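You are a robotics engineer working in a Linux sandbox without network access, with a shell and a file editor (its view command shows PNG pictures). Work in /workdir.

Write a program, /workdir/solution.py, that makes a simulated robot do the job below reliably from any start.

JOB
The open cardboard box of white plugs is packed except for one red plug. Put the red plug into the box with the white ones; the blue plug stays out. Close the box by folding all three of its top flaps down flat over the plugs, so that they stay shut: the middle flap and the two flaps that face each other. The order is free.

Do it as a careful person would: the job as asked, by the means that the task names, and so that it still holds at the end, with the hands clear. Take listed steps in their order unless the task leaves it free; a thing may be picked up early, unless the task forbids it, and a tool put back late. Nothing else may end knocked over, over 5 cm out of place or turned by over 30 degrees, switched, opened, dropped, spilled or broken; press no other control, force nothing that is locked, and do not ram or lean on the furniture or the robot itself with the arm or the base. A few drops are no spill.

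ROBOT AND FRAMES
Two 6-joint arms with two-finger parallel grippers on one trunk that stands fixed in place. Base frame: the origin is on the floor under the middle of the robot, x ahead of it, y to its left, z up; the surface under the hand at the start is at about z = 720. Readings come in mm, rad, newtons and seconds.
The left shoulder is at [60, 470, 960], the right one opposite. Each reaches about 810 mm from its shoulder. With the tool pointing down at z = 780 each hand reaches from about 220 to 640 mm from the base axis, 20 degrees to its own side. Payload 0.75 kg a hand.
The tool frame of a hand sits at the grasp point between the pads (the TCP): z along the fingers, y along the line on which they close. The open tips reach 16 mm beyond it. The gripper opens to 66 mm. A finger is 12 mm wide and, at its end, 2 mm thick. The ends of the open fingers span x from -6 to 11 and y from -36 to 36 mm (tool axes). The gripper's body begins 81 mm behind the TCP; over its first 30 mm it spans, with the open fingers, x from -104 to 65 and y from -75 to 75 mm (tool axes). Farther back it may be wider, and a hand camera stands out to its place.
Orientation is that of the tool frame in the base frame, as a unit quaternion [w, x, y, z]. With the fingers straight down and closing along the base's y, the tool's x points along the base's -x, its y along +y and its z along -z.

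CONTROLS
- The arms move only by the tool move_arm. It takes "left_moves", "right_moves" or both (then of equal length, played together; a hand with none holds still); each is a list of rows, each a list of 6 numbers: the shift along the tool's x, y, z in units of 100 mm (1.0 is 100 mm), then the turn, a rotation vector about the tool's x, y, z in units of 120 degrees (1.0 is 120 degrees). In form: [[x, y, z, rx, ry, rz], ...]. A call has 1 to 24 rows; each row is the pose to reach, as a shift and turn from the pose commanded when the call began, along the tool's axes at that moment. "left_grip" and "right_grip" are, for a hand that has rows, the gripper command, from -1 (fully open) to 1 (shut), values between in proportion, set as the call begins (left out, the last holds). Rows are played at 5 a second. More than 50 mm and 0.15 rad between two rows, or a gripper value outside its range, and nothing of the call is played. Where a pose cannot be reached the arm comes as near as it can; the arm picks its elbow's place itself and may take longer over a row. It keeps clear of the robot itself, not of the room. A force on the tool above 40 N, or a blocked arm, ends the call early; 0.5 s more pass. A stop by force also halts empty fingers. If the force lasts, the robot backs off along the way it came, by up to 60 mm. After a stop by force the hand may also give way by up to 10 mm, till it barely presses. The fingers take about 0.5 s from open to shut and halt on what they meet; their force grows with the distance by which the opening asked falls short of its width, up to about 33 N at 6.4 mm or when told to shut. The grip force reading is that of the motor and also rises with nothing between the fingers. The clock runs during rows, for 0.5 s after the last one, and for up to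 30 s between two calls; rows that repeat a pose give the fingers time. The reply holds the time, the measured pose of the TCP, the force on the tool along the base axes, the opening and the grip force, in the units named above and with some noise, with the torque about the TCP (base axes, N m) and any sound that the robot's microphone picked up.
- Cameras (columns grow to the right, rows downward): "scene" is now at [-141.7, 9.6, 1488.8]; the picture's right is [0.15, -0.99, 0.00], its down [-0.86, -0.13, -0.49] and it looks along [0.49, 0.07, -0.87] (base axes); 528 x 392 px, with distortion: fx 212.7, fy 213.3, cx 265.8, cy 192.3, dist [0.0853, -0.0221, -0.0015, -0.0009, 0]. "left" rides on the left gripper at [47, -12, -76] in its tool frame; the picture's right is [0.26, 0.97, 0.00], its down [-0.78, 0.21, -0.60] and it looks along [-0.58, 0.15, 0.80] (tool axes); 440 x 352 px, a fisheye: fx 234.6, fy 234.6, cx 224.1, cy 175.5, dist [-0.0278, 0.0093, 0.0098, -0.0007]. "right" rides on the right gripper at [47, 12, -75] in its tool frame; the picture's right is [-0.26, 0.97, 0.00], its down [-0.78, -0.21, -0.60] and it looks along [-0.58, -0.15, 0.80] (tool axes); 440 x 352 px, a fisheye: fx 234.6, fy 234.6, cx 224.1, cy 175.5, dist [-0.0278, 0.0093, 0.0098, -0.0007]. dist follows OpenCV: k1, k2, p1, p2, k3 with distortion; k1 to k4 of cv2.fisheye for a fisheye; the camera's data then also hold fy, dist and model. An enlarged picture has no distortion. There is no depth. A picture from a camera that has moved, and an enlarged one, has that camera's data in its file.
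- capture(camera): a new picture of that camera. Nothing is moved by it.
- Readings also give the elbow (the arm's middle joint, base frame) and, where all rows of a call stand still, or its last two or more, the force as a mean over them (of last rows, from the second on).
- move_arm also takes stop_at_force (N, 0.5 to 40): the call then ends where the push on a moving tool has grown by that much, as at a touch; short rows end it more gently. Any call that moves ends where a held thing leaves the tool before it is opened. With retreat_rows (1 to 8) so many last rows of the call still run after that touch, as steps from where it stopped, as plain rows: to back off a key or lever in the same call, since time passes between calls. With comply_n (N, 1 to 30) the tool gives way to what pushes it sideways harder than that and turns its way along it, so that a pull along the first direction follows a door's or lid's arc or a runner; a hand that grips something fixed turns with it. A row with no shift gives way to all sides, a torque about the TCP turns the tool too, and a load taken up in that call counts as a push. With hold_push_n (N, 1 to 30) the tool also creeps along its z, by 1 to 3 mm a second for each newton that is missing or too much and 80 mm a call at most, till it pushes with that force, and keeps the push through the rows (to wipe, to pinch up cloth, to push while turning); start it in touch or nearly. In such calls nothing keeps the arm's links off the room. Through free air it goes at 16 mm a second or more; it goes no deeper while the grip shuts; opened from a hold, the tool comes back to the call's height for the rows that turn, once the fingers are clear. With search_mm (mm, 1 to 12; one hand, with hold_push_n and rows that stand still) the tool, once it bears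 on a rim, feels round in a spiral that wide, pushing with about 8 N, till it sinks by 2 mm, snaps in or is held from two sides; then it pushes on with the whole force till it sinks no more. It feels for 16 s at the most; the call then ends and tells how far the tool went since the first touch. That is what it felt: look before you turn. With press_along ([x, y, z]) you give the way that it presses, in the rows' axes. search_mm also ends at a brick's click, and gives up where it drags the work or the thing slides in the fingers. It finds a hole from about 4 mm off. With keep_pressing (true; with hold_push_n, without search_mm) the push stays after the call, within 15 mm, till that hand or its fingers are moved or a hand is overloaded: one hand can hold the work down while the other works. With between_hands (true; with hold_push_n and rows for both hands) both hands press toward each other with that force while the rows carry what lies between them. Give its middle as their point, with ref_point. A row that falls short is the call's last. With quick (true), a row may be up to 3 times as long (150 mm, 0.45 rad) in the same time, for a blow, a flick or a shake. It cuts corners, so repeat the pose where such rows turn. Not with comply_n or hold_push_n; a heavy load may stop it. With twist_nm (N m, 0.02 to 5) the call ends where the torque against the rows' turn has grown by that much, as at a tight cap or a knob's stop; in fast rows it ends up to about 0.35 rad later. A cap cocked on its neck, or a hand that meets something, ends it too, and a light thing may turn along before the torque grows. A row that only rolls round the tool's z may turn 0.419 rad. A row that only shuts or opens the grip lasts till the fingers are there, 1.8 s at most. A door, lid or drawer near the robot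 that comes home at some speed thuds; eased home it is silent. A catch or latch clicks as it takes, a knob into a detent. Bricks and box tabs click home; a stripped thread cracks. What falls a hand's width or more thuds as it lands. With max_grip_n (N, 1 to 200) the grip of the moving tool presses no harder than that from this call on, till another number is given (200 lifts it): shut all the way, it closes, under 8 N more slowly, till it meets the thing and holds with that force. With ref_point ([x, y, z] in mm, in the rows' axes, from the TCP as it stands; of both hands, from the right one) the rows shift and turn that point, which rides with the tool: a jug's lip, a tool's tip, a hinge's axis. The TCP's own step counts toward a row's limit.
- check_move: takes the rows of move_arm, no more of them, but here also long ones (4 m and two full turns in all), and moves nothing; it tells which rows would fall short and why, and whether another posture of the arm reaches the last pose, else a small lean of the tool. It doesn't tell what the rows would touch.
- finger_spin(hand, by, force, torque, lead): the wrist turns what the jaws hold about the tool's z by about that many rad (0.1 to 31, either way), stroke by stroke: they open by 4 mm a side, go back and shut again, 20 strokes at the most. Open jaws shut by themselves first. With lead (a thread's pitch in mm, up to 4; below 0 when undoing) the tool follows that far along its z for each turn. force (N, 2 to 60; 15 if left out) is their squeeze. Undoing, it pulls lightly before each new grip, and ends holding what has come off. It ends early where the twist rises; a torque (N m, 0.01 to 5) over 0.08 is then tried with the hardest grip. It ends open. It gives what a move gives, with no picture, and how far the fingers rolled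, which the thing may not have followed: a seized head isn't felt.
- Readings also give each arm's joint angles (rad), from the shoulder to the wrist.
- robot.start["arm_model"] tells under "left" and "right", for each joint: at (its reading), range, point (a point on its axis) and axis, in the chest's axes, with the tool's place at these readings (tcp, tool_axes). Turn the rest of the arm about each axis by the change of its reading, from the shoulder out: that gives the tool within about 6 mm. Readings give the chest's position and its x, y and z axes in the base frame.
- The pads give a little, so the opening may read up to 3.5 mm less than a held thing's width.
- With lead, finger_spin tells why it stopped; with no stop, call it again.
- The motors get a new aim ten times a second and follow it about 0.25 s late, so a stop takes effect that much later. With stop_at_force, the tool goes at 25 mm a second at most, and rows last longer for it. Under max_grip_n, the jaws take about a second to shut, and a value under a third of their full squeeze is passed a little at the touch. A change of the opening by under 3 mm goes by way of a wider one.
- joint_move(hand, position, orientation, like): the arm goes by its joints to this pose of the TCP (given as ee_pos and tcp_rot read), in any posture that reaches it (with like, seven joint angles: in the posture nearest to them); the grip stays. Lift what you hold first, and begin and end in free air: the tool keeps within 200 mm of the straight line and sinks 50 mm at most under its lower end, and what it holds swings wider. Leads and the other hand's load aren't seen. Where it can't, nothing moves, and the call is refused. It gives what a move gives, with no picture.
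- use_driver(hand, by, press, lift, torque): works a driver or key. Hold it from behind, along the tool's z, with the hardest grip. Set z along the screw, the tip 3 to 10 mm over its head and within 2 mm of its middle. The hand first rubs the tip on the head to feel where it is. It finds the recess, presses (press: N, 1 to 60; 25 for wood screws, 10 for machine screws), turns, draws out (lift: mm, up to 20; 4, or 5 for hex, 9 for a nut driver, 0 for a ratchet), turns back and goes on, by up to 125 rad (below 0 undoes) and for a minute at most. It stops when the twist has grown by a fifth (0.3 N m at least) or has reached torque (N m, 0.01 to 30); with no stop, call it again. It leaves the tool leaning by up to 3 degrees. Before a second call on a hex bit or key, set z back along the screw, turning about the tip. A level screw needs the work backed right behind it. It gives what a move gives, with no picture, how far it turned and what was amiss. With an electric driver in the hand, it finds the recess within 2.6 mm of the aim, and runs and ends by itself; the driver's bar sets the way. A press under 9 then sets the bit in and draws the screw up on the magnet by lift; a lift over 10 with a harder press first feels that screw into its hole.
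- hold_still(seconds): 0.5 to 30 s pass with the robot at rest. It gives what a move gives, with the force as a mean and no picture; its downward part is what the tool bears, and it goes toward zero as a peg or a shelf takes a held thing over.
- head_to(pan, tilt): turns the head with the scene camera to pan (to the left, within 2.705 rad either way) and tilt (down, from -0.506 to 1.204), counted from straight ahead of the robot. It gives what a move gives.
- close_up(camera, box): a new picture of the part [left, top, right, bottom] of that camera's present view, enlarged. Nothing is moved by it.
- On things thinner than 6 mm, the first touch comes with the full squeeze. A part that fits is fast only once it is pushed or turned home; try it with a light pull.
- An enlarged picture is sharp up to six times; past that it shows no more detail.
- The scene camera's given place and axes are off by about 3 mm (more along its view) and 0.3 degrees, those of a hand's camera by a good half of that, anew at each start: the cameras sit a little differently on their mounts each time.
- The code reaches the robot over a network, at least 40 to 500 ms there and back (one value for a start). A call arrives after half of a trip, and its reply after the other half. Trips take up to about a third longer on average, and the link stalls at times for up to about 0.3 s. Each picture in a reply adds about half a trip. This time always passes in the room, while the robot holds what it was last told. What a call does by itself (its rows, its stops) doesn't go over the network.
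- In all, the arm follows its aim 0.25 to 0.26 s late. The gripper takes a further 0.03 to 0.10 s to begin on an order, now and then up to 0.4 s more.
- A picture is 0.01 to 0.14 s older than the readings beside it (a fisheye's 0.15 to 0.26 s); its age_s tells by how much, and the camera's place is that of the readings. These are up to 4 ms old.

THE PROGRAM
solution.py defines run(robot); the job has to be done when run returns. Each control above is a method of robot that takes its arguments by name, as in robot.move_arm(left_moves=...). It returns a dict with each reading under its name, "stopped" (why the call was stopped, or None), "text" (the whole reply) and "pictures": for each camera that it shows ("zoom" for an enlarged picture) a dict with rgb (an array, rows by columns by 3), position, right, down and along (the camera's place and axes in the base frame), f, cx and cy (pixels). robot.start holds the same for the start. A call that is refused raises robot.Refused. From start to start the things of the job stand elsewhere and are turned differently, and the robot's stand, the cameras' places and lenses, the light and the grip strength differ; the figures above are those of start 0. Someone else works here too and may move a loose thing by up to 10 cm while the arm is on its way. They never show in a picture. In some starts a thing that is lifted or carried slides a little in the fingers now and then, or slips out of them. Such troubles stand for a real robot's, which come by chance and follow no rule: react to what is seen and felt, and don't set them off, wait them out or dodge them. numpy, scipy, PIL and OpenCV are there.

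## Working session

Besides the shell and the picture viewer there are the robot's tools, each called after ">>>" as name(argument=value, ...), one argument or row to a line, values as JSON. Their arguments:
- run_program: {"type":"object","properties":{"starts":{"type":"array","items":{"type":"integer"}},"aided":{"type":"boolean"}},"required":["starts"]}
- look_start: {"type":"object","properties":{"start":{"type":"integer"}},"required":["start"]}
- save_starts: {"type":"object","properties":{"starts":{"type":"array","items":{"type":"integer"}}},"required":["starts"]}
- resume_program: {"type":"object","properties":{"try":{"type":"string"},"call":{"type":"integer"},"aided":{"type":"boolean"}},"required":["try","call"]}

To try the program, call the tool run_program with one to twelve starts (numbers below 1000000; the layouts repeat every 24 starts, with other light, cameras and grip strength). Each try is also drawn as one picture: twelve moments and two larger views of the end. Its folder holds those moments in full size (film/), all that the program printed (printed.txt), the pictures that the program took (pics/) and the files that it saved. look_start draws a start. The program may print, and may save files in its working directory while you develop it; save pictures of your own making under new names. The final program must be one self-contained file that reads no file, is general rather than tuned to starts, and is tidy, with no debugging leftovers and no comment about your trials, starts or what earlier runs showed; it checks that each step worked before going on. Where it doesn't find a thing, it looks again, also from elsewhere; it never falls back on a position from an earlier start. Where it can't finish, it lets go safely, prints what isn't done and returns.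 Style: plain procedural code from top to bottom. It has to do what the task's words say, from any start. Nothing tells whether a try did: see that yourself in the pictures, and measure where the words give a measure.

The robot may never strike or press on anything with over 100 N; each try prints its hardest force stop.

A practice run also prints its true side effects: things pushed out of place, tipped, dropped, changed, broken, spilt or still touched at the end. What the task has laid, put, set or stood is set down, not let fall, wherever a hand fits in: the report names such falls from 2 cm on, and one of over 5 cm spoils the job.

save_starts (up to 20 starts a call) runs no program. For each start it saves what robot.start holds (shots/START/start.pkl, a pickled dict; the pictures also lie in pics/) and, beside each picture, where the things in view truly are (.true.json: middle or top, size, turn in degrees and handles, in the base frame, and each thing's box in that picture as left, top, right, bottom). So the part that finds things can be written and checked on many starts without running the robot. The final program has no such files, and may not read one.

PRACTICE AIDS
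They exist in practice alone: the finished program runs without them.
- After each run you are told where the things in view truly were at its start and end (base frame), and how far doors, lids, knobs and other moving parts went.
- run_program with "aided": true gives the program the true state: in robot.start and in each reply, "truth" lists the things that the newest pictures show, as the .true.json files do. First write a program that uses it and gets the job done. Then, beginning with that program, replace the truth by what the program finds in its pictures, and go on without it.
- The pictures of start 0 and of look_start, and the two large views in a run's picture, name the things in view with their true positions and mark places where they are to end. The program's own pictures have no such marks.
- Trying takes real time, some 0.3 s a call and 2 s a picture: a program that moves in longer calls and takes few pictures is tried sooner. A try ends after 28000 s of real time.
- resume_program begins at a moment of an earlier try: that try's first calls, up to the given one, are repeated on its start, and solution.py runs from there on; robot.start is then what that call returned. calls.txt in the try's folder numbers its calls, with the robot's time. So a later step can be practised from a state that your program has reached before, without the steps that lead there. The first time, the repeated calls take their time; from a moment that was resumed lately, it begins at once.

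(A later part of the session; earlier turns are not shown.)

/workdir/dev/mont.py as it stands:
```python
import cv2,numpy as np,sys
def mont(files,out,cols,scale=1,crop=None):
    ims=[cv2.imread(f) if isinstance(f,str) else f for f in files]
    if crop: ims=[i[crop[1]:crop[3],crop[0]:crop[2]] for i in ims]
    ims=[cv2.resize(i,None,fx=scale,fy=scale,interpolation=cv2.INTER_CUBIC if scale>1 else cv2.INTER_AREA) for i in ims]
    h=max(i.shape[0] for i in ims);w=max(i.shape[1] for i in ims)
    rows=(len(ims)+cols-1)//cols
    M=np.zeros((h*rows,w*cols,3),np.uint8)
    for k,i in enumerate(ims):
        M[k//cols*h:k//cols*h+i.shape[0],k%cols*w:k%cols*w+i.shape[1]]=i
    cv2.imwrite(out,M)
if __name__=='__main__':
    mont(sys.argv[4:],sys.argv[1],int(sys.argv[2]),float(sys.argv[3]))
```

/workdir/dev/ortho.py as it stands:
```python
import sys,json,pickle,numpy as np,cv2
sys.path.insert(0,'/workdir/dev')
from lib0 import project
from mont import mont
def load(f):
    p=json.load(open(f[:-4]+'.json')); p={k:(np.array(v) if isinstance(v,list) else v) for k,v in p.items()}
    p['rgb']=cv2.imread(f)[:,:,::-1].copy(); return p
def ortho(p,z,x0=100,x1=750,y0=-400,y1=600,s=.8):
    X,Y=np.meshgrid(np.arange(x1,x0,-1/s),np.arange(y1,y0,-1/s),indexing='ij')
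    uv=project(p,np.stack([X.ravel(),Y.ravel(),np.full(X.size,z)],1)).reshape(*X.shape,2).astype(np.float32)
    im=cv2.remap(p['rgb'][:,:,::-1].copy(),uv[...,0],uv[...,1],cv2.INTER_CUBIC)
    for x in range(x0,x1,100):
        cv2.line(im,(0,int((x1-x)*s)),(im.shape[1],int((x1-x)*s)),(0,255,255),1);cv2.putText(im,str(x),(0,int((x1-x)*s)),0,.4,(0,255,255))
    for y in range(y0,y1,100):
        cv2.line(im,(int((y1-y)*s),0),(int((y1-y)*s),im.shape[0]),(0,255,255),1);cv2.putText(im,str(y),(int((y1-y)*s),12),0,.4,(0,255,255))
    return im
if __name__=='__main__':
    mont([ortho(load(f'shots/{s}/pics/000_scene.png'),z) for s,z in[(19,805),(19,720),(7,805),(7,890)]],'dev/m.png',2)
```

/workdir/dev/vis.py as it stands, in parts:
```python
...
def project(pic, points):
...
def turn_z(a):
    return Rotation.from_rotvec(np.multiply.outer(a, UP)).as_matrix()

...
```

```bash
cd /workdir; ls dev runs; cat > dev/pile.py <<'E'
import pickle,sys
sys.path.insert(0,'dev')
from vis import *
from mont import mont
ims=[]
def ortho(p,c,ax,z,half,s,grid):
    U,V=np.meshgrid(np.arange(half,-half,-1/s),np.arange(half,-half,-1/s),indexing='ij')
    P=np.stack([U,V,np.full(U.shape,z)],-1)@ax.T+c
    uv=project(p,P).astype(np.float32)
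    im=cv2.remap(p['rgb'][:,:,::-1].copy(),uv[...,0],uv[...,1],cv2.INTER_CUBIC)
    for g in range(-half//grid*grid+grid,half,grid):
        k=int((half-g)*s)
        cv2.line(im,(0,k),(im.shape[1],k),(255,128,0),1);cv2.line(im,(k,0),(k,im.shape[0]),(255,128,0),1)
        cv2.putText(im,str(g),(0,k),0,.4,(0,255,255));cv2.putText(im,str(g),(k,12),0,.4,(0,255,255))
    return im
L=pickle.load(open('runs/007_start18/log.pkl','rb'))[3]
e=[e for e in L if e['kind']=='pic' and e['tag']=='box'][0]
ims.append(ortho(e['pic'],np.array([385,24,0]),turn_z(np.radians(24)),754,90,3,20))
from ortho import load
ims.append(ortho(load('runs/004_start0/pics/003_zoom.png'),np.array([460,-180,0]),np.eye(3),735,36,7.5,10))
mont(ims,'dev/m.png',2)
E
python3 dev/pile.py
```

```text
dev:
camerr.py
col.py
e1.py
e2.py
e3.py
fric.py
geo.py
herr.pkl
lib0.py
m.png
mont.py
ortho.py
summ.py
t1.py
t2.py
t3.py
vis.py

runs:
002_start1
004_start0
005_start0
006_start3
007_start0
007_start18
007_start7
```

View /workdir/dev/m.png

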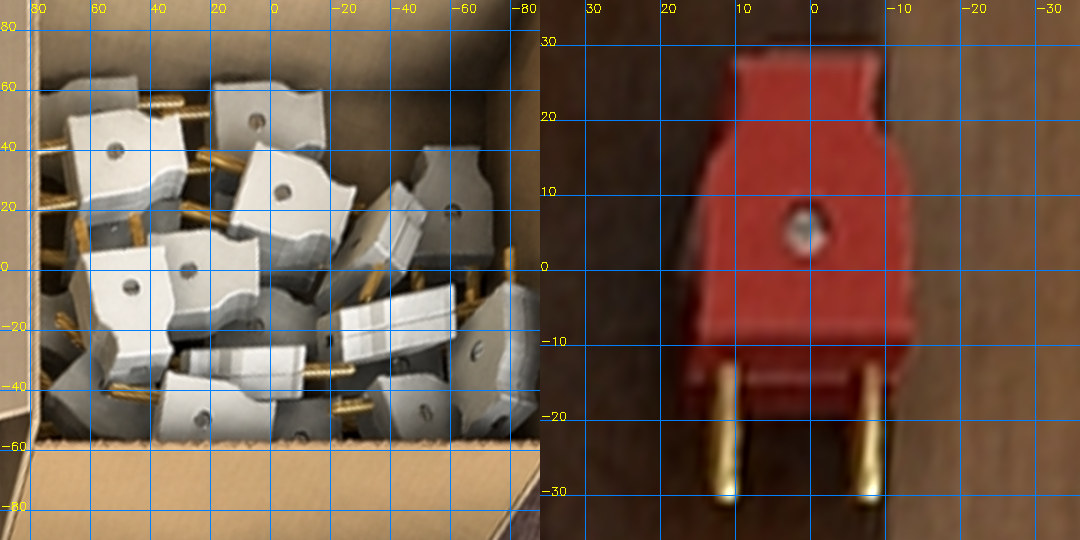

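```bash
cd /workdir; ls; ls dev runs; cat dev/vis.py
```

```text
dev
pics
runs
shots
solution.py
start0
dev:
camerr.py
col.py
e1.py
e2.py
e3.py
fric.py
geo.py
herr.pkl
lib0.py
m.png
mont.py
ortho.py
pile.py
summ.py
t1.py
t2.py
t3.py
vis.py

runs:
002_start1
004_start0
005_start0
006_start3
007_start0
007_start18
007_start7
import numpy as np, cv2
from scipy.spatial.transform import Rotation
UP = np.array([0.0, 0.0, 1.0])
TABLE = 720.0
HALF_DEPTH, HALF_WIDTH, RIM, FRONT_RIM = 80.0, 86.0, 798.0, 790.0
FLAPS = {  # outward direction, hinge distance, hinge height, length, half width
    'middle': (np.array([1.0, 0, 0]), 79.0, 797.0, 55.0, 84.0),
    'left': (np.array([0, 1.0, 0]), 86.0, 799.0, 47.0, 76.5),
    'right': (np.array([0, -1.0, 0]), 86.0, 799.0, 47.0, 76.5),
}
BINS = 12

def project(pic, points):
    d = points - pic['position']
    x, y, z = d @ pic['right'], d @ pic['down'], d @ pic['along']
    if pic.get('model') == 'fisheye':
        r = np.hypot(x, y) + 1e-9
        t = np.arctan2(r, z)
        k = t * np.polyval([*pic['dist'][::-1], 1], t * t) / r
        x, y = x * k, y * k
    else:
        x, y = x / np.maximum(z, 1), y / np.maximum(z, 1)
        if pic.get('model') == 'radial':
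            k1, k2, p1, p2, k3 = pic['dist']
            r2 = x * x + y * y
            k = np.polyval([k3, k2, k1, 1], r2)
            x, y = x * k + 2 * p1 * x * y + p2 * (r2 + 2 * x * x), y * k + p1 * (r2 + 2 * y * y) + 2 * p2 * x * y
    return np.stack([x * pic['f'] + pic['cx'], y * pic.get('fy', pic['f']) + pic['cy']], -1)

def unit(v):
    return v / np.linalg.norm(v)

def ramp(value, low, high):
    return np.clip((value - low) / (high - low), 0, 1)

def card_maps(rgb):
    image = np.log(rgb.astype(np.float32) + 25)
    rows, cols = np.mgrid[:rgb.shape[0], :rgb.shape[1]].astype(np.float32)
    def shifted(m, c, s):
        return cv2.remap(m, cols + c, rows + s, cv2.INTER_LINEAR, borderMode=cv2.BORDER_REPLICATE)
    gy, gx = np.mgrid[-9:10, -9:10]
    normals = [(float(np.cos(a)), float(np.sin(a))) for a in np.arange(BINS) * np.pi / BINS]
    contrast = []
    for c, s in normals:
        across, along = gx * c + gy * s, gy * c - gx * s
        kernel = across * np.exp(-across ** 2 / 2.9 - along ** 2 / 32)
        contrast.append(np.linalg.norm(cv2.filter2D(image, -1, 2 * kernel / np.abs(kernel).sum()), axis=2))
    strongest = np.max(contrast, axis=0)
    r, g, b = cv2.split(cv2.GaussianBlur(rgb.astype(np.float32), (0, 0), 1) + 5)
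    yellow = np.maximum(ramp(np.log(g / b), 0.06, 0.12), ramp(g, 215, 235))
    card = ramp(np.log(r / g), 0.38, 0.30) * yellow * ramp(g, 55, 95) * ramp(strongest, 0.2, 0.1)
    card = cv2.morphologyEx(card, cv2.MORPH_OPEN, np.ones((4, 4)))
    ridges = [(m > 0.08) & (m >= shifted(m, c, s)) & (m >= shifted(m, -c, -s)) & (m > 0.8 * strongest)
              for (c, s), m in zip(normals, contrast)]
    distances = []
    for side in (1, -1):
        for (c, s), ridge in zip(normals, ridges):
            inner = np.maximum(shifted(card, 4 * side * c, 4 * side * s), shifted(card, 7 * side * c, 7 * side * s))
            distances.append(cv2.distanceTransform((~ridge | (inner < 0.3)).astype(np.uint8), cv2.DIST_L2, 3))
    return card, np.array(distances)

def box_faces(angles):
    """corner, side, side of each face"""
    a, b = HALF_DEPTH, HALF_WIDTH
    faces = []
    for (out, reach, height, length, half), angle in zip(FLAPS.values(), np.radians(angles)):
        along = np.cross(UP, out)
        faces.append([out * reach + UP * height - along * half, along * 2 * half, length * (np.sin(angle) * UP - np.cos(angle) * out)])
    faces += [[(-a, -b, TABLE), (0, 2 * b, 0), UP * (FRONT_RIM - TABLE)], [(a, -b, TABLE), (0, 2 * b, 0), UP * (RIM - TABLE)],
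              [(-a, b, TABLE), (2 * a, 0, 0), UP * (RIM - TABLE)], [(-a, -b, TABLE), (2 * a, 0, 0), UP * (RIM - TABLE)]]
    return np.array(faces, float)

G = dict(thick=1.2)
def box_samples(angles, eye):
    faces = box_faces(angles)
    samples = []
    for i, (corner, a, b) in enumerate(faces):
        normal = unit(np.cross(a, b))
        facing = normal @ unit(corner + (a + b) / 2 - eye)
        if abs(facing) < 0.15:
            continue
        edges = [(corner + a + b, -a), (corner, a), (corner + a, b), (corner + b, -b)]
        inner_wall = i >= 3 and (eye - corner) @ (corner + a / 2 - UP * TABLE) < 0
        for start, way in edges[:1] if inner_wall else edges:
            n = 9 if np.linalg.norm(way) < 100 else 16
            outward = np.cross(way, start - eye)
            outward *= -np.sign(outward @ (corner + (a + b) / 2 - start))
            start = start + (i < 3) * G['thick'] * np.sign(outward @ normal) * normal
            samples += [[*(start + way * (k + 0.5) / n), *(np.sign(facing) * unit(way)), i] for k in range(n)]
        if not inner_wall:
            samples += [[*(corner + a * u + b * v), 0, 0, 0, i] for u in np.linspace(0.1, 0.9, 8) for v in (0.25, 0.5, 0.75)]
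    samples = np.array(samples)
    points = samples[:, :3]
    rays = eye - points
    seen = np.ones(len(points), bool)
    for corner, a, b in faces:
        normal = np.cross(a, b)
        t = ((corner - points) @ normal) / (rays @ normal + 1e-9)
        hit = points + rays * t[:, None] - corner
        u, v = hit @ a / (a @ a), hit @ b / (b @ b)
        seen &= ~((np.abs((corner - points) @ unit(normal)) > 2) & (t > 0) & (t < 1) & (u > 0) & (u < 1) & (v > 0) & (v < 1))
    return points[seen], samples[seen, 3:6], samples[seen, 6]

def support(pic, points, ways, slack):
    card, distances = pic['maps']
    at = project(pic, points)
    step = project(pic, points + ways) - at
    k = np.rint(np.arctan2(step[..., 0], -step[..., 1]) * BINS / np.pi).astype(int) % (2 * BINS)
    col, row = np.rint(at[..., 0]).astype(int), np.rint(at[..., 1]).astype(int)
    h, w = card.shape
    inside = (col >= 2) & (col < w - 2) & (row >= 2) & (row < h - 2)
    col, row = col.clip(0, w - 1), row.clip(0, h - 1)
    on_edge = np.exp(-0.5 * (distances[k, row, col] / slack) ** 2)
    return np.where(inside, np.where(ways.any(-1), on_edge, min(slack / 3, 1) * card[row, col]), 0.1)

def turn_z(a):
    return Rotation.from_rotvec(np.multiply.outer(a, UP)).as_matrix()

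def climb(score, mean, spread, slacks, count=240, seed=0):
    rng = np.random.default_rng(seed)
    cov = np.diag(np.square(spread))
    for k, slack in enumerate(slacks):
        tries = rng.multivariate_normal(mean, cov, count * (4 if k == 0 else 1))
        tries[0] = mean
        best = tries[np.argsort(-score(tries, slack))[:count // 8]]
        cov = 0.3 * cov + 0.7 * (best - mean).T @ (best - mean) / len(best)
        mean = best.mean(0)
    return mean, score(mean[None], slacks[-1])[0]

def fit_hand(pic, tcp, box, angles, seed=0):
    """true = tcp + shift + Re (read - tcp)"""
    centre, axes = np.array([box[0], box[1], 0]), turn_z(box[2])
    points, ways, _ = box_samples(angles, (pic['position'] - centre) @ axes)
    points, ways = points @ axes.T + centre, ways @ axes.T
    spread = np.array([9, 9, 9, 0.07, 0.07, 0.07])
    def score(tries, slack):
        turn = Rotation.from_rotvec(tries[:, 3:]).as_matrix()
        seen = (points - tcp - tries[:, None, :3]) @ turn + tcp
        return support(pic, seen, ways @ turn, slack).mean(1) - 0.002 * ((tries / spread) ** 2).sum(1)
    return climb(score, np.zeros(6), spread, np.geomspace(12, 1.3, 26), seed=seed)

def draw(pic, points, scale=1):
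    im = cv2.resize(pic['rgb'][:, :, ::-1], None, fx=scale, fy=scale, interpolation=cv2.INTER_CUBIC)
    for u in (project(pic, points) + .5) * scale - .5:
        if np.abs(u).max() < 5000: cv2.circle(im, tuple((u * 16).astype(int)), 16, (255, 0, 0), -1, cv2.LINE_AA, 4)
    return im

def find_edges(pic, points, ways, reach):
    """for each outline sample: where the nearest fitting edge lies, its normal and a weight"""
    at = project(pic, points)
    step = project(pic, points + ways) - at
    step /= np.linalg.norm(step, axis=1, keepdims=True) + 1e-9
    normal = np.stack([-step[:, 1], step[:, 0]], 1)
    offsets = np.arange(-12, 12.1, 0.25)
    def profile(image, aside=0):
        grid = ((at + aside * step)[:, None] + offsets[:, None] * normal[:, None]).astype(np.float32)
        return cv2.remap(image, grid[..., 0], grid[..., 1], cv2.INTER_LINEAR, borderMode=cv2.BORDER_REPLICATE)
    image = cv2.GaussianBlur(pic['rgb'].astype(np.float32), (0, 0), 0.7)
    colour = np.mean([profile(image, aside) for aside in (-3, -1.5, 0, 1.5, 3)], axis=0)
    slope = np.linalg.norm(np.roll(colour, -4, 1) - np.roll(colour, 4, 1), axis=2)
    card = profile(pic['maps'][0])
    inner = np.maximum(np.roll(card, -16, 1), np.roll(card, -24, 1))
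    peak = (slope >= np.roll(slope, 1, 1)) & (slope >= np.roll(slope, -1, 1)) & (np.abs(offsets) <= min(2.5 * reach, 6))
    worth = peak * slope ** 2 / (slope ** 2 + 30 ** 2) * (0.3 + 0.7 * inner) * np.exp(-0.5 * (offsets / reach) ** 2)
    best = worth.argmax(1)
    h, w = pic['rgb'].shape[:2]
    inside = (at > 4).all(1) & (at < (w - 5, h - 5)).all(1)
    return at + offsets[best, None] * normal, normal, worth.max(1) * inside

def polish(pic, place, state, spread, reaches=(5, 4, 3, 3, 2, 2, 1.5, 1.5, 1.5)):
    """place(state) -> points, ways in the picture's frame"""
    for reach in reaches:
        points, ways = place(state[None])
        edge = ways[0].any(1)
        found, normal, weight = find_edges(pic, points[0, edge], ways[0, edge], reach)
        for _ in range(3):
            tries = state + np.vstack([np.zeros(len(state)), 0.01 * np.diag(spread)])
            miss = ((project(pic, place(tries)[0][:, edge]) - found) * normal).sum(-1)
            slope = (miss[1:] - miss[0]) / 0.01
            trust = weight / (1 + (2 * miss[0] / reach) ** 2) / 2
            state = state - spread * np.linalg.solve(slope * trust @ slope.T + np.eye(len(state)), slope @ (trust * miss[0]) + state / spread)
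    return state, weight.mean(), miss[0], weight

def hand_place(pic, tcp, box, angles):
    centre, axes = np.array([box[0], box[1], 0]), turn_z(box[2])
    points, ways, owner = box_samples(angles, (pic['position'] - centre) @ axes)
    points, ways = points @ axes.T + centre, ways @ axes.T
    def place(tries):
        turn = Rotation.from_rotvec(tries[:, 3:]).as_matrix()
        return (points - tcp - tries[:, None, :3]) @ turn + tcp, ways @ turn
    return place, points, ways, owner
```

```bash
cd /workdir; cat dev/lib0.py; cat dev/e3.py; cat dev/fric.py; cat dev/t3.py
```

```text
import numpy as np, cv2, pickle
from scipy.spatial.transform import Rotation as Rot
np.set_printoptions(precision=1, suppress=True, linewidth=200)
S = {}
def quat(q): return Rot.from_quat([q[1], q[2], q[3], q[0]]).as_matrix()
def rotvec(v): return Rot.from_rotvec(v).as_matrix()
def rz(a): return rotvec([0, 0, a])
DOWN = np.diag([-1.0, 1.0, -1.0])
def note(r):
    if 'left_ee_pos' in r: S['r'] = r
    if r.get('truth'): S['truth'] = r['truth']
    return r
def meas(h): return np.array(S['r'][h + '_ee_pos'], float), quat(S['r'][h + '_tcp_rot'])
def init(robot):
    note(robot.start)
    for h in ('left', 'right'): S[h] = meas(h)
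def dense(start, way, step=40, turn=0.13):
    out = []; p0, R0 = start
    for p, R in way:
        p = np.array(p, float); w = Rot.from_matrix(R0.T @ R).as_rotvec()
        n = max(1, int(np.ceil(max(np.linalg.norm(p - p0) / step, np.linalg.norm(w) / turn))))
        out += [(p0 + (p - p0) * k / n, R0 @ rotvec(w * k / n)) for k in range(1, n + 1)]
        p0, R0 = p, R
    return out
def rows(base, poses):
    p0, R0 = base
    return [[*(R0.T @ (p - p0) / 100).tolist(), *(Rot.from_matrix(R0.T @ R).as_rotvec() / np.radians(120)).tolist()] for p, R in poses]
def move(robot, h, way, grip=None, step=40, v=False, **kw):
    poses = dense(S[h], way, step)
    for i in range(0, len(poses), 24):
        part = poses[i:i + 24]
        a = {h + '_moves': rows(S[h], part)}
        if grip is not None: a[h + '_grip'] = grip
        r = note(robot.move_arm(**a, **kw))
        S[h] = part[-1]
        if r['stopped']:
            print('STOP', r['stopped']); S[h] = meas(h); break
    p, R = meas(h)
    if v: print(h, 't', r['time'], 'cmd', part[-1][0], 'err', p - part[-1][0], 'rot', np.degrees(Rot.from_matrix(R @ part[-1][1].T).as_rotvec()), 'F', r[h + '_contact_force'], 'gap', r[h + '_finger_gap'], r[h + '_gripper_force'])
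    return r
def project(p, P):
    P = np.atleast_2d(P) - p['position']
    c = np.stack([P @ p['right'], P @ p['down'], P @ p['along']], 1)
    x = c[:, 0] / c[:, 2]; y = c[:, 1] / c[:, 2]
    d = p.get('dist')
    if p.get('model') == 'fisheye':
        r = np.hypot(x, y); t = np.arctan(r); td = t * (1 + d[0] * t**2 + d[1] * t**4 + d[2] * t**6 + d[3] * t**8); x = x * td / r; y = y * td / r
    elif d is not None:
        r2 = x * x + y * y; k = 1 + d[0] * r2 + d[1] * r2**2 + d[4] * r2**3
        x, y = x * k + 2 * d[2] * x * y + d[3] * (r2 + 2 * x * x), y * k + d[2] * (r2 + 2 * y * y) + 2 * d[3] * x * y
    return np.stack([x * p['f'] + p['cx'], y * p.get('fy', p['f']) + p['cy']], 1)
def zoom(robot, P, half=50):
    c = project(S['scene'], P)[0]
    return note(robot.close_up(camera='scene', box=[int(c[0] - half), int(c[1] - half * .75), int(c[0] + half), int(c[1] + half * .75)]))
def thing(n):
    t = S['truth']
    t = t['things'] if isinstance(t, dict) else t
    x = [x for x in t if x['name'] == n]
    return x[0] if x else None
def flaps():
    return [(thing(n + ' box flap') or {}).get('now') for n in ('back', 'left', 'right')], (thing('cardboard box') or {}).get('centre'), (thing('cardboard box') or {}).get('yaw')
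def boxframe():
    b = thing('cardboard box'); return np.array([*b['centre'][:2], 0.0]), rz(np.radians(b['yaw'] + 90))
def flap_pose(B, side, r, ang, tilt, along=0.0):
    """tip at radius r, angle ang (0 shut, 180 outward); tilt: body leaning outward"""
    c, Rb = B
    out = Rb @ {'back': [1, 0, 0], 'left': [0, 1, 0], 'right': [0, -1, 0]}[side]
    up = np.array([0, 0, 1.0])
    hinge = c + out * (79 if side == 'back' else 86) + up * (797 if side == 'back' else 799)
    a = np.radians(ang); t = np.radians(tilt)
    tip = hinge + r * (-np.cos(a) * out + np.sin(a) * up) + along * Rb[:, 1 if side == 'back' else 0]
    z = -np.sin(t) * out - np.cos(t) * up
    x = np.cos(t) * out - np.sin(t) * up
    if side == 'back': x = -x
    R = np.stack([x, np.cross(z, x), z], 1)
    return tip - 16 * z - 2.5 * x, R
def servo(robot, h, pose, off, n=2):
    for k in range(n):
        move(robot, h, [(pose[0] + off, pose[1])])
        e = pose[0] - meas(h)[0]
        if np.linalg.norm(e) < 2: break
        off = off + e
    return off
def polar(B, side, h):
    c, Rb = B
    p, R = meas(h); tip = p + 16 * R[:, 2] + 2.5 * R[:, 0]
    out = Rb @ {'back': [1, 0, 0], 'left': [0, 1, 0], 'right': [0, -1, 0]}[side]
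    a = (79 if side == 'back' else 86) - (tip - c) @ out; b = tip[2] - (797 if side == 'back' else 799)
    return round(np.hypot(a, b), 1), round((np.degrees(np.arctan2(b, a)) + 90) % 360 - 90, 1)
LOG=[]
def mv(robot,h,way,**k):
    before=S[h]
    r=move(robot,h,way,**k)
    LOG.append(dict(kind='move',h=h,before=before,cmd=S[h],step=k.get('step',40),r={k:v for k,v in r.items() if k not in('pictures','truth','text')}))
def shot(robot,cam,tag,box=None):
    r=note(robot.capture(camera=cam) if box is None else robot.close_up(camera=cam,box=box))
    p=list(r['pictures'].values())[0]
    LOG.append(dict(kind='pic',cam=cam,tag=tag,pic=p,truth=r['truth'],r={k:v for k,v in S['r'].items() if k not in('pictures','truth','text')}))
    return p
def run(robot):
    init(robot)
    B=boxframe(); red=np.array(thing('red plug')['centre'])
    note(robot.head_to(pan=0.0,tilt=0.95))
    mv(robot,'left',[([330,300,1050],DOWN)])
    mv(robot,'right',[([330,-330,1050],DOWN)])
    S['scene']=shot(robot,'scene','wide')
    c=project(S['scene'],B[0]+[0,0,780])[0]; w=S['scene']['f']*.22
    shot(robot,'scene','box',[int(c[0]-w),int(c[1]-w*.75),int(c[0]+w),int(c[1]+w*.75)])
    rng=np.random.default_rng(0)
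    for h,sg in(('right',-1),('left',1)):
        Rb=B[1]
        mv(robot,h,[(B[0]+Rb@[30,0,930],Rb@DOWN)])
        shot(robot,h,'over')
        R=Rb@rotvec([-sg*np.radians(50),0,0])@DOWN
        p0=B[0]+Rb@[0,sg*140,880]
        mv(robot,h,[(p0,R)])
        shot(robot,h,'tilt')
        for k in range(14):
            mv(robot,h,[(p0+rng.uniform(-1,1,3)*[30,30,25]+[0,0,25],R@rotvec(rng.normal(size=3)*.08))],step=[8,20,40][k%3])
        note(robot.hold_still(seconds=2)); LOG.append(dict(kind='still',h=h,r={k:v for k,v in S['r'].items() if k not in('pictures','truth','text')}))
        mv(robot,h,[(B[0]+Rb@[0,sg*120,850],R)])
        shot(robot,h,'tilt2')
        if h=='right':
            mv(robot,h,[(red+[0,0,170],DOWN)])
            mv(robot,h,[(red+[0,0,90],DOWN)])
            shot(robot,h,'plug')
        mv(robot,h,[([330,sg*300,1050],DOWN)])
    pickle.dump((robot.start['arm_model'],robot.start['chest position'],robot.start['chest axes'],LOG),open('log.pkl','wb'))
import pickle,sys,numpy as np
sys.path.insert(0,'dev')
from lib0 import *
def fk(m,chest,q):
    R=np.eye(3);t=np.zeros(3);ax=[];pt=[]
    for a,p,d in zip(m['axis'],m['point'],np.array(q)-m['at']):
        a=np.array(a);p=np.array(p)
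        ax.append(R@a);pt.append(R@p+t)
        Rj=rotvec(a*d);t=R@(p-Rj@p)+t;R=R@Rj
    tcp=R@m['tcp']+t
    J=np.array([[*np.cross(a,tcp-p),*a] for a,p in zip(ax,pt)]).T
    return tcp+chest,R@np.array(m['tool_axes']).T,J
if __name__=='__main__':
  np.set_printoptions(precision=1)
  for s in map(int,sys.argv[1:]):
    am,cp,ca,L=pickle.load(open(f'runs/007_start{s}/log.pkl','rb'))
    for h in ('right','left'):
        q0=np.array(am[h]['at']);D=[];E=[];FE=[]
        for e in L:
            if e['kind']=='pic' or e['h']!=h: continue
            q=np.array(e['r'][h+'_joint angles']);p,R,J=fk(am[h],cp,q)
            pm=np.array(e['r'][h+'_ee_pos']);Rm=quat(e['r'][h+'_tcp_rot'])
            if e['kind']=='move':cmd=e['cmd']
            d=np.r_[pm-cmd[0],Rot.from_matrix(Rm@cmd[1].T).as_rotvec()]
            dq=np.linalg.pinv(J)@d
            FE.append(p-pm)
            if s==0 and h=='right':print(e.get('step'),'moved',np.delete(q-q0,2)*1000,'lag',np.delete(dq,2)*1000,'err',d[:3])
            D.append(np.delete(q-q0,2));E.append(np.delete(dq,2))
            q0=q
        D=np.array(D);E=np.array(E)*1000
        print(s,h,'fk err',np.abs(FE).max(0))
        print('   + ',np.array([E[D[:,j]>.01,j].mean() for j in range(6)]),np.array([E[D[:,j]>.01,j].std() for j in range(6)]))
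        print('   - ',np.array([E[D[:,j]<-.01,j].mean() for j in range(6)]),np.array([E[D[:,j]<-.01,j].std() for j in range(6)]))
import pickle,sys,time
sys.path.insert(0,'dev')
import vis
from vis import *
from mont import mont
np.set_printoptions(precision=1,suppress=True,linewidth=200)
D=[];ang=(100,204.3,212.3)
O={o[:3]:o[4] for o in pickle.load(open('dev/herr.pkl','rb'))}
for s in (0,7,18):
    L=pickle.load(open(f'runs/007_start{s}/log.pkl','rb'))[3]
    for e in L:
        if e['kind']!='pic' or e['tag'] in('plug','wide'): continue
        pic=e['pic'];pic['maps']=card_maps(pic['rgb'])
        if e['tag']=='box':
            b=[x for x in e['truth'] if x['name']=='cardboard box'][0]; box=[*b['centre'][:2],np.radians(b['yaw']+90)]
            D.append([s,'scene','box',pic,np.array(b['centre']),box,np.zeros(6),np.array([4,4,2,.005,.005,.01]),None])
        else: D.append([s,e['cam'],e['tag'],pic,np.array(e['r'][e['cam']+'_ee_pos']),box,O[s,e['cam'],e['tag']],np.array([12,12,12,.07,.07,.07]),e['r'][e['cam']+'_joint angles']])
def setg(g):
    vis.FLAPS['middle']=(vis.FLAPS['middle'][0],g[5],g[6],g[0],g[1])
    for k in('left','right'): vis.FLAPS[k]=(vis.FLAPS[k][0],g[7],g[8],g[2],g[3])
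    vis.FRONT_RIM=g[4];vis.G['thick']=g[9];vis.HALF_DEPTH=g[10];vis.HALF_WIDTH=g[11];vis.RIM=g[12]
def total(g,keep=False,R=(2,1.5,1.2)):
    setg(g);t=0
    for d in D:
        st,sc,miss,w=polish(d[3],hand_place(d[3],d[4],d[5],ang)[0],d[6],d[7],R)
        if keep:d[6]=st
        t+=sc
    return t/len(D)
g=np.array([54,83,46.5,76,789,79,797,86,799,1,80,86,798.])
print(total(g,True,(5,4,3,3,2,2,1.5,1.2)))
for it,stp in enumerate([1.5,1,1,.5,.5]):
    best=total(g,True,(3,3,2,1.5,1.2))
    best=total(g)
    for j in range(len(g)):
        if j in(5,7):continue
        for sg in(1,-1):
            h=g.copy();h[j]+=sg*stp*(.5 if j==9 else 1);t=total(h)
            if t>best:best=t;g=h;break
    print(best,g)
total(g,True);OUT=[]
for d in D:
    st,sc,miss,w=polish(d[3],hand_place(d[3],d[4],d[5],ang)[0],d[6],d[7])
    print(d[:3],st[:3],np.degrees(st[3:]),'%.2f rms %.2f'%(sc,np.sqrt((w*miss**2).sum()/w.sum())))
    if d[8]:OUT.append((*d[:3],d[8],st,sc))
pickle.dump(OUT,open('dev/herr.pkl','wb'))
```

View /workdir/start0/pics/000_scene.png

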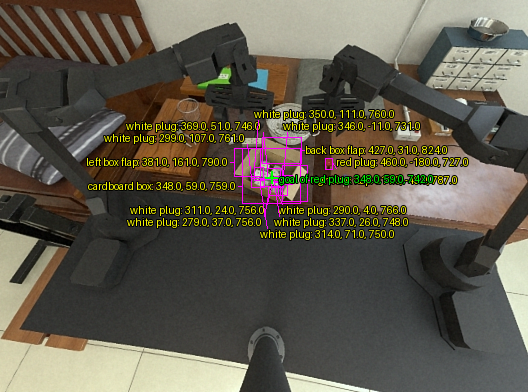

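```bash
cd /workdir; ls runs/007_start0 runs/007_start0/pics; python3 -c "
import pickle
s=pickle.load(open('shots/0/start.pkl','rb'))
print(s.keys()); print(s['arm_model']); print(s['text'][:3000])
"; cat dev/t1.py dev/t2.py; cat dev/mont.py
```

```text
runs/007_start0:
calls.txt
film
film.png
log.pkl
pics
printed.txt
solution.py

runs/007_start0/pics:
000_left.json
000_left.png
000_right.json
000_right.png
000_scene.json
000_scene.png
005_scene.json
005_scene.png
006_zoom.json
006_zoom.png
008_right.json
008_right.png
011_right.json
011_right.png
032_right.json
032_right.png
036_right.json
036_right.png
040_left.json
040_left.png
042_left.json
042_left.png
064_left.json
064_left.png
dict_keys(['stopped', 'text', 'time', 'left_ee_pos', 'left_tcp_rot', 'left_contact_force', 'left_torque', 'left_finger_gap', 'left_gripper_force', 'left_joint angles', 'left_elbow', 'right_ee_pos', 'right_tcp_rot', 'right_contact_force', 'right_torque', 'right_finger_gap', 'right_gripper_force', 'right_joint angles', 'right_elbow', 'chest position', 'chest axes', 'head pan, tilt', 'pictures', 'arm_model'])
{'left': {'at': [1.04057, 0.15045, 0.0, 1.32296, -0.00017, 1.68197, 1.03969], 'range': [[-3.05433, 3.05433], [-1.81514, 1.22173], [0.0, 0.0], [0.03491, 3.10669], [-3.05433, 3.05433], [-1.8326, 2.19911], [-3.05433, 3.05433]], 'point': [[60.0, 470.0, -48.0], [60.0, 470.0, 0.0], [60.0, 470.0, 0.0], [112.5, 380.4, 287.7], [213.2, 208.7, 307.1], [263.5, 122.8, 316.9], [262.8, 124.1, 212.1]], 'axis': [[0.0, 0.0, -1.0], [0.8627, 0.5057, 0.0], [0.0, 0.0, 0.0], [0.8627, 0.5057, 0.0], [-0.5033, 0.8586, -0.0972], [0.8627, 0.5057, 0.0001], [0.0069, -0.012, 0.9999]], 'slides': [False, False, False, False, False, False, False], 'tcp': [262.2, 125.2, 117.1], 'tool_axes': [[-1.0, 0.0001, 0.0061], [0.0002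, 0.9999, 0.012], [-0.0061, 0.012, -0.9999]]}, 'right': {'at': [0.92537, 0.39026, 0.0, 1.15087, 0.00332, 1.61565, 0.92345], 'range': [[-3.05433, 3.05433], [-1.81514, 1.22173], [0.0, 0.0], [0.03491, 3.10669], [-3.05433, 3.05433], [-1.8326, 2.19911], [-3.05433, 3.05433]], 'point': [[60.0, -470.0, -48.1], [60.0, -470.0, 0.0], [60.0, -470.0, 0.0], [161.8, -334.8, 254.8], [282.0, -175.1, 260.7], [342.1, -95.3, 263.7], [340.9, -96.3, 159.0]], 'axis': [[0.0, 0.0, 1.0], [-0.7989, 0.6015, 0.0], [0.0, 0.0, 0.0], [-0.7989, 0.6015, 0.0], [0.6012, 0.7985, 0.0297], [-0.7989, 0.6014, 0.0034], [-0.0118, -0.01, -0.9999]], 'slides': [False, False, False, False, False, False, False], 'tcp': [339.8, -97.3, 64.0], 'tool_axes': [[-0.9999, -0.0013, 0.011], [-0.0014, 0.9999, -0.01], [-0.011, -0.01, -0.9999]]}}
time: 0.0
left_ee_pos: [262.2, 125.2, 1077.3]
left_tcp_rot: [-0.003, 0.0, 1.0, 0.006]
left_contact_force: [-0.1, -0.1, 0.6]
left_torque: [-0.02, -0.01, 0.02]
left_finger_gap: 66.1
left_gripper_force: 0.0
left_joint angles: [1.04, 0.15, 0.0, 1.323, 0.0, 1.682, 1.04]
left_elbow: [113.1, 379.9, 1248.0]
right_ee_pos: [339.8, -97.5, 1024.1]
right_tcp_rot: [-0.005, -0.001, 1.0, -0.005]
right_contact_force: [-0.3, 0.2, -0.6]
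right_torque: [0.0, -0.02, 0.01]
right_finger_gap: 66.1
right_gripper_force: 0.1
right_joint angles: [0.925, 0.391, 0.0, 1.15, 0.003, 1.616, 0.923]
right_elbow: [161.8, -335.1, 1215.1]
chest position: [-0.0, -0.1, 959.9]
chest axes: [[1.0, 0.0, 0.0], [0.0, 1.0, 0.0], [0.0, 0.0, 1.0]]
head pan, tilt: [0.147, 1.058]
import pickle,sys,time
sys.path.insert(0,'dev')
from vis import *
from mont import mont
np.set_printoptions(precision=1,suppress=True,linewidth=200)
ims=[];OUT=[]
for s in (0,7,18):
    L=pickle.load(open(f'runs/007_start{s}/log.pkl','rb'))[3]
    for e in L:
        if e['kind']!='pic' or e['cam']=='scene' or e['tag']=='plug':
            if e['kind']=='pic' and e['tag']=='box':
                b=[x for x in e['truth'] if x['name']=='cardboard box'][0]; box=[*b['centre'][:2],np.radians(b['yaw']+90)]
            continue
        pic=e['pic'];t=time.time();pic['maps']=card_maps(pic['rgb']);tcp=np.array(e['r'][e['cam']+'_ee_pos']);ang=(100,204.3,212.3)
        res=[fit_hand(pic,tcp,box,ang,k) for k in range(3)]
        m,sc=max(res,key=lambda r:r[1])
        print(s,e['cam'],e['tag'],tcp,m[:3],np.degrees(m[3:]),'%.2f'%sc,'| others',[('%.2f'%r[1],round(float(np.linalg.norm(r[0][:3]-m[:3])),1)) for r in res],'%.1f'%(time.time()-t))
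        OUT.append((s,e['cam'],e['tag'],e['r'][e['cam']+'_joint angles'],m,sc))
        c,ax=np.array([box[0],box[1],0]),turn_z(box[2])
        P=box_samples(ang,(pic['position']-c)@ax)[0]@ax.T+c
        ims.append(draw(pic,(P-tcp-m[:3])@Rotation.from_rotvec(m[3:]).as_matrix()+tcp,2)[:500,250:750])
        if 0: ims.append(np.dstack([pic['maps'][0]*255,pic['maps'][0]*128,(pic['maps'][1].min(0)==0)*255]).astype(np.uint8))
mont([ims[i] for i in (0,2,5,8,11,12,14,17)],'dev/m.png',4)
pickle.dump(OUT,open('dev/herr.pkl','wb'))
import pickle,sys
sys.path.insert(0,'dev')
from fric import *
O=pickle.load(open('dev/herr.pkl','rb'))
for s,h,tag,q,m,sc in O:
    am,cp,ca,L=pickle.load(open(f'runs/007_start{s}/log.pkl','rb'))
    J=np.delete(fk(am[h],cp,q)[2],2,1)
    W=np.diag([1/2]*3+[1/.01]*3)
    rows=[(np.delete(fk(am[h],cp,o[3])[2],2,1),o[4]) for o in O if o[:2]==(s,h)]
    dq=np.linalg.lstsq(np.vstack([W@r[0] for r in rows]),np.concatenate([W@r[1] for r in rows]),rcond=None)[0]
    res=m-J@dq
    print(s,h,tag,'q',np.degrees(np.delete(q,2)).round(),'dq',np.degrees(dq),'res',res[:3],np.degrees(res[3:]))
import cv2,numpy as np,sys
def mont(files,out,cols,scale=1,crop=None):
    ims=[cv2.imread(f) if isinstance(f,str) else f for f in files]
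    if crop: ims=[i[crop[1]:crop[3],crop[0]:crop[2]] for i in ims]
    ims=[cv2.resize(i,None,fx=scale,fy=scale,interpolation=cv2.INTER_CUBIC if scale>1 else cv2.INTER_AREA) for i in ims]
    h=max(i.shape[0] for i in ims);w=max(i.shape[1] for i in ims)
    rows=(len(ims)+cols-1)//cols
    M=np.zeros((h*rows,w*cols,3),np.uint8)
    for k,i in enumerate(ims):
        M[k//cols*h:k//cols*h+i.shape[0],k%cols*w:k%cols*w+i.shape[1]]=i
    cv2.imwrite(out,M)
if __name__=='__main__':
    mont(sys.argv[4:],sys.argv[1],int(sys.argv[2]),float(sys.argv[3]))
```

```bash
cd /workdir; python3 dev/mont.py dev/m.png 3 1 runs/007_start0/pics/005_scene.png runs/007_start0/pics/006_zoom.png runs/007_start0/pics/008_right.png runs/007_start0/pics/011_right.png runs/007_start0/pics/032_right.png runs/007_start0/pics/036_right.png
```

```text
(no output)
```

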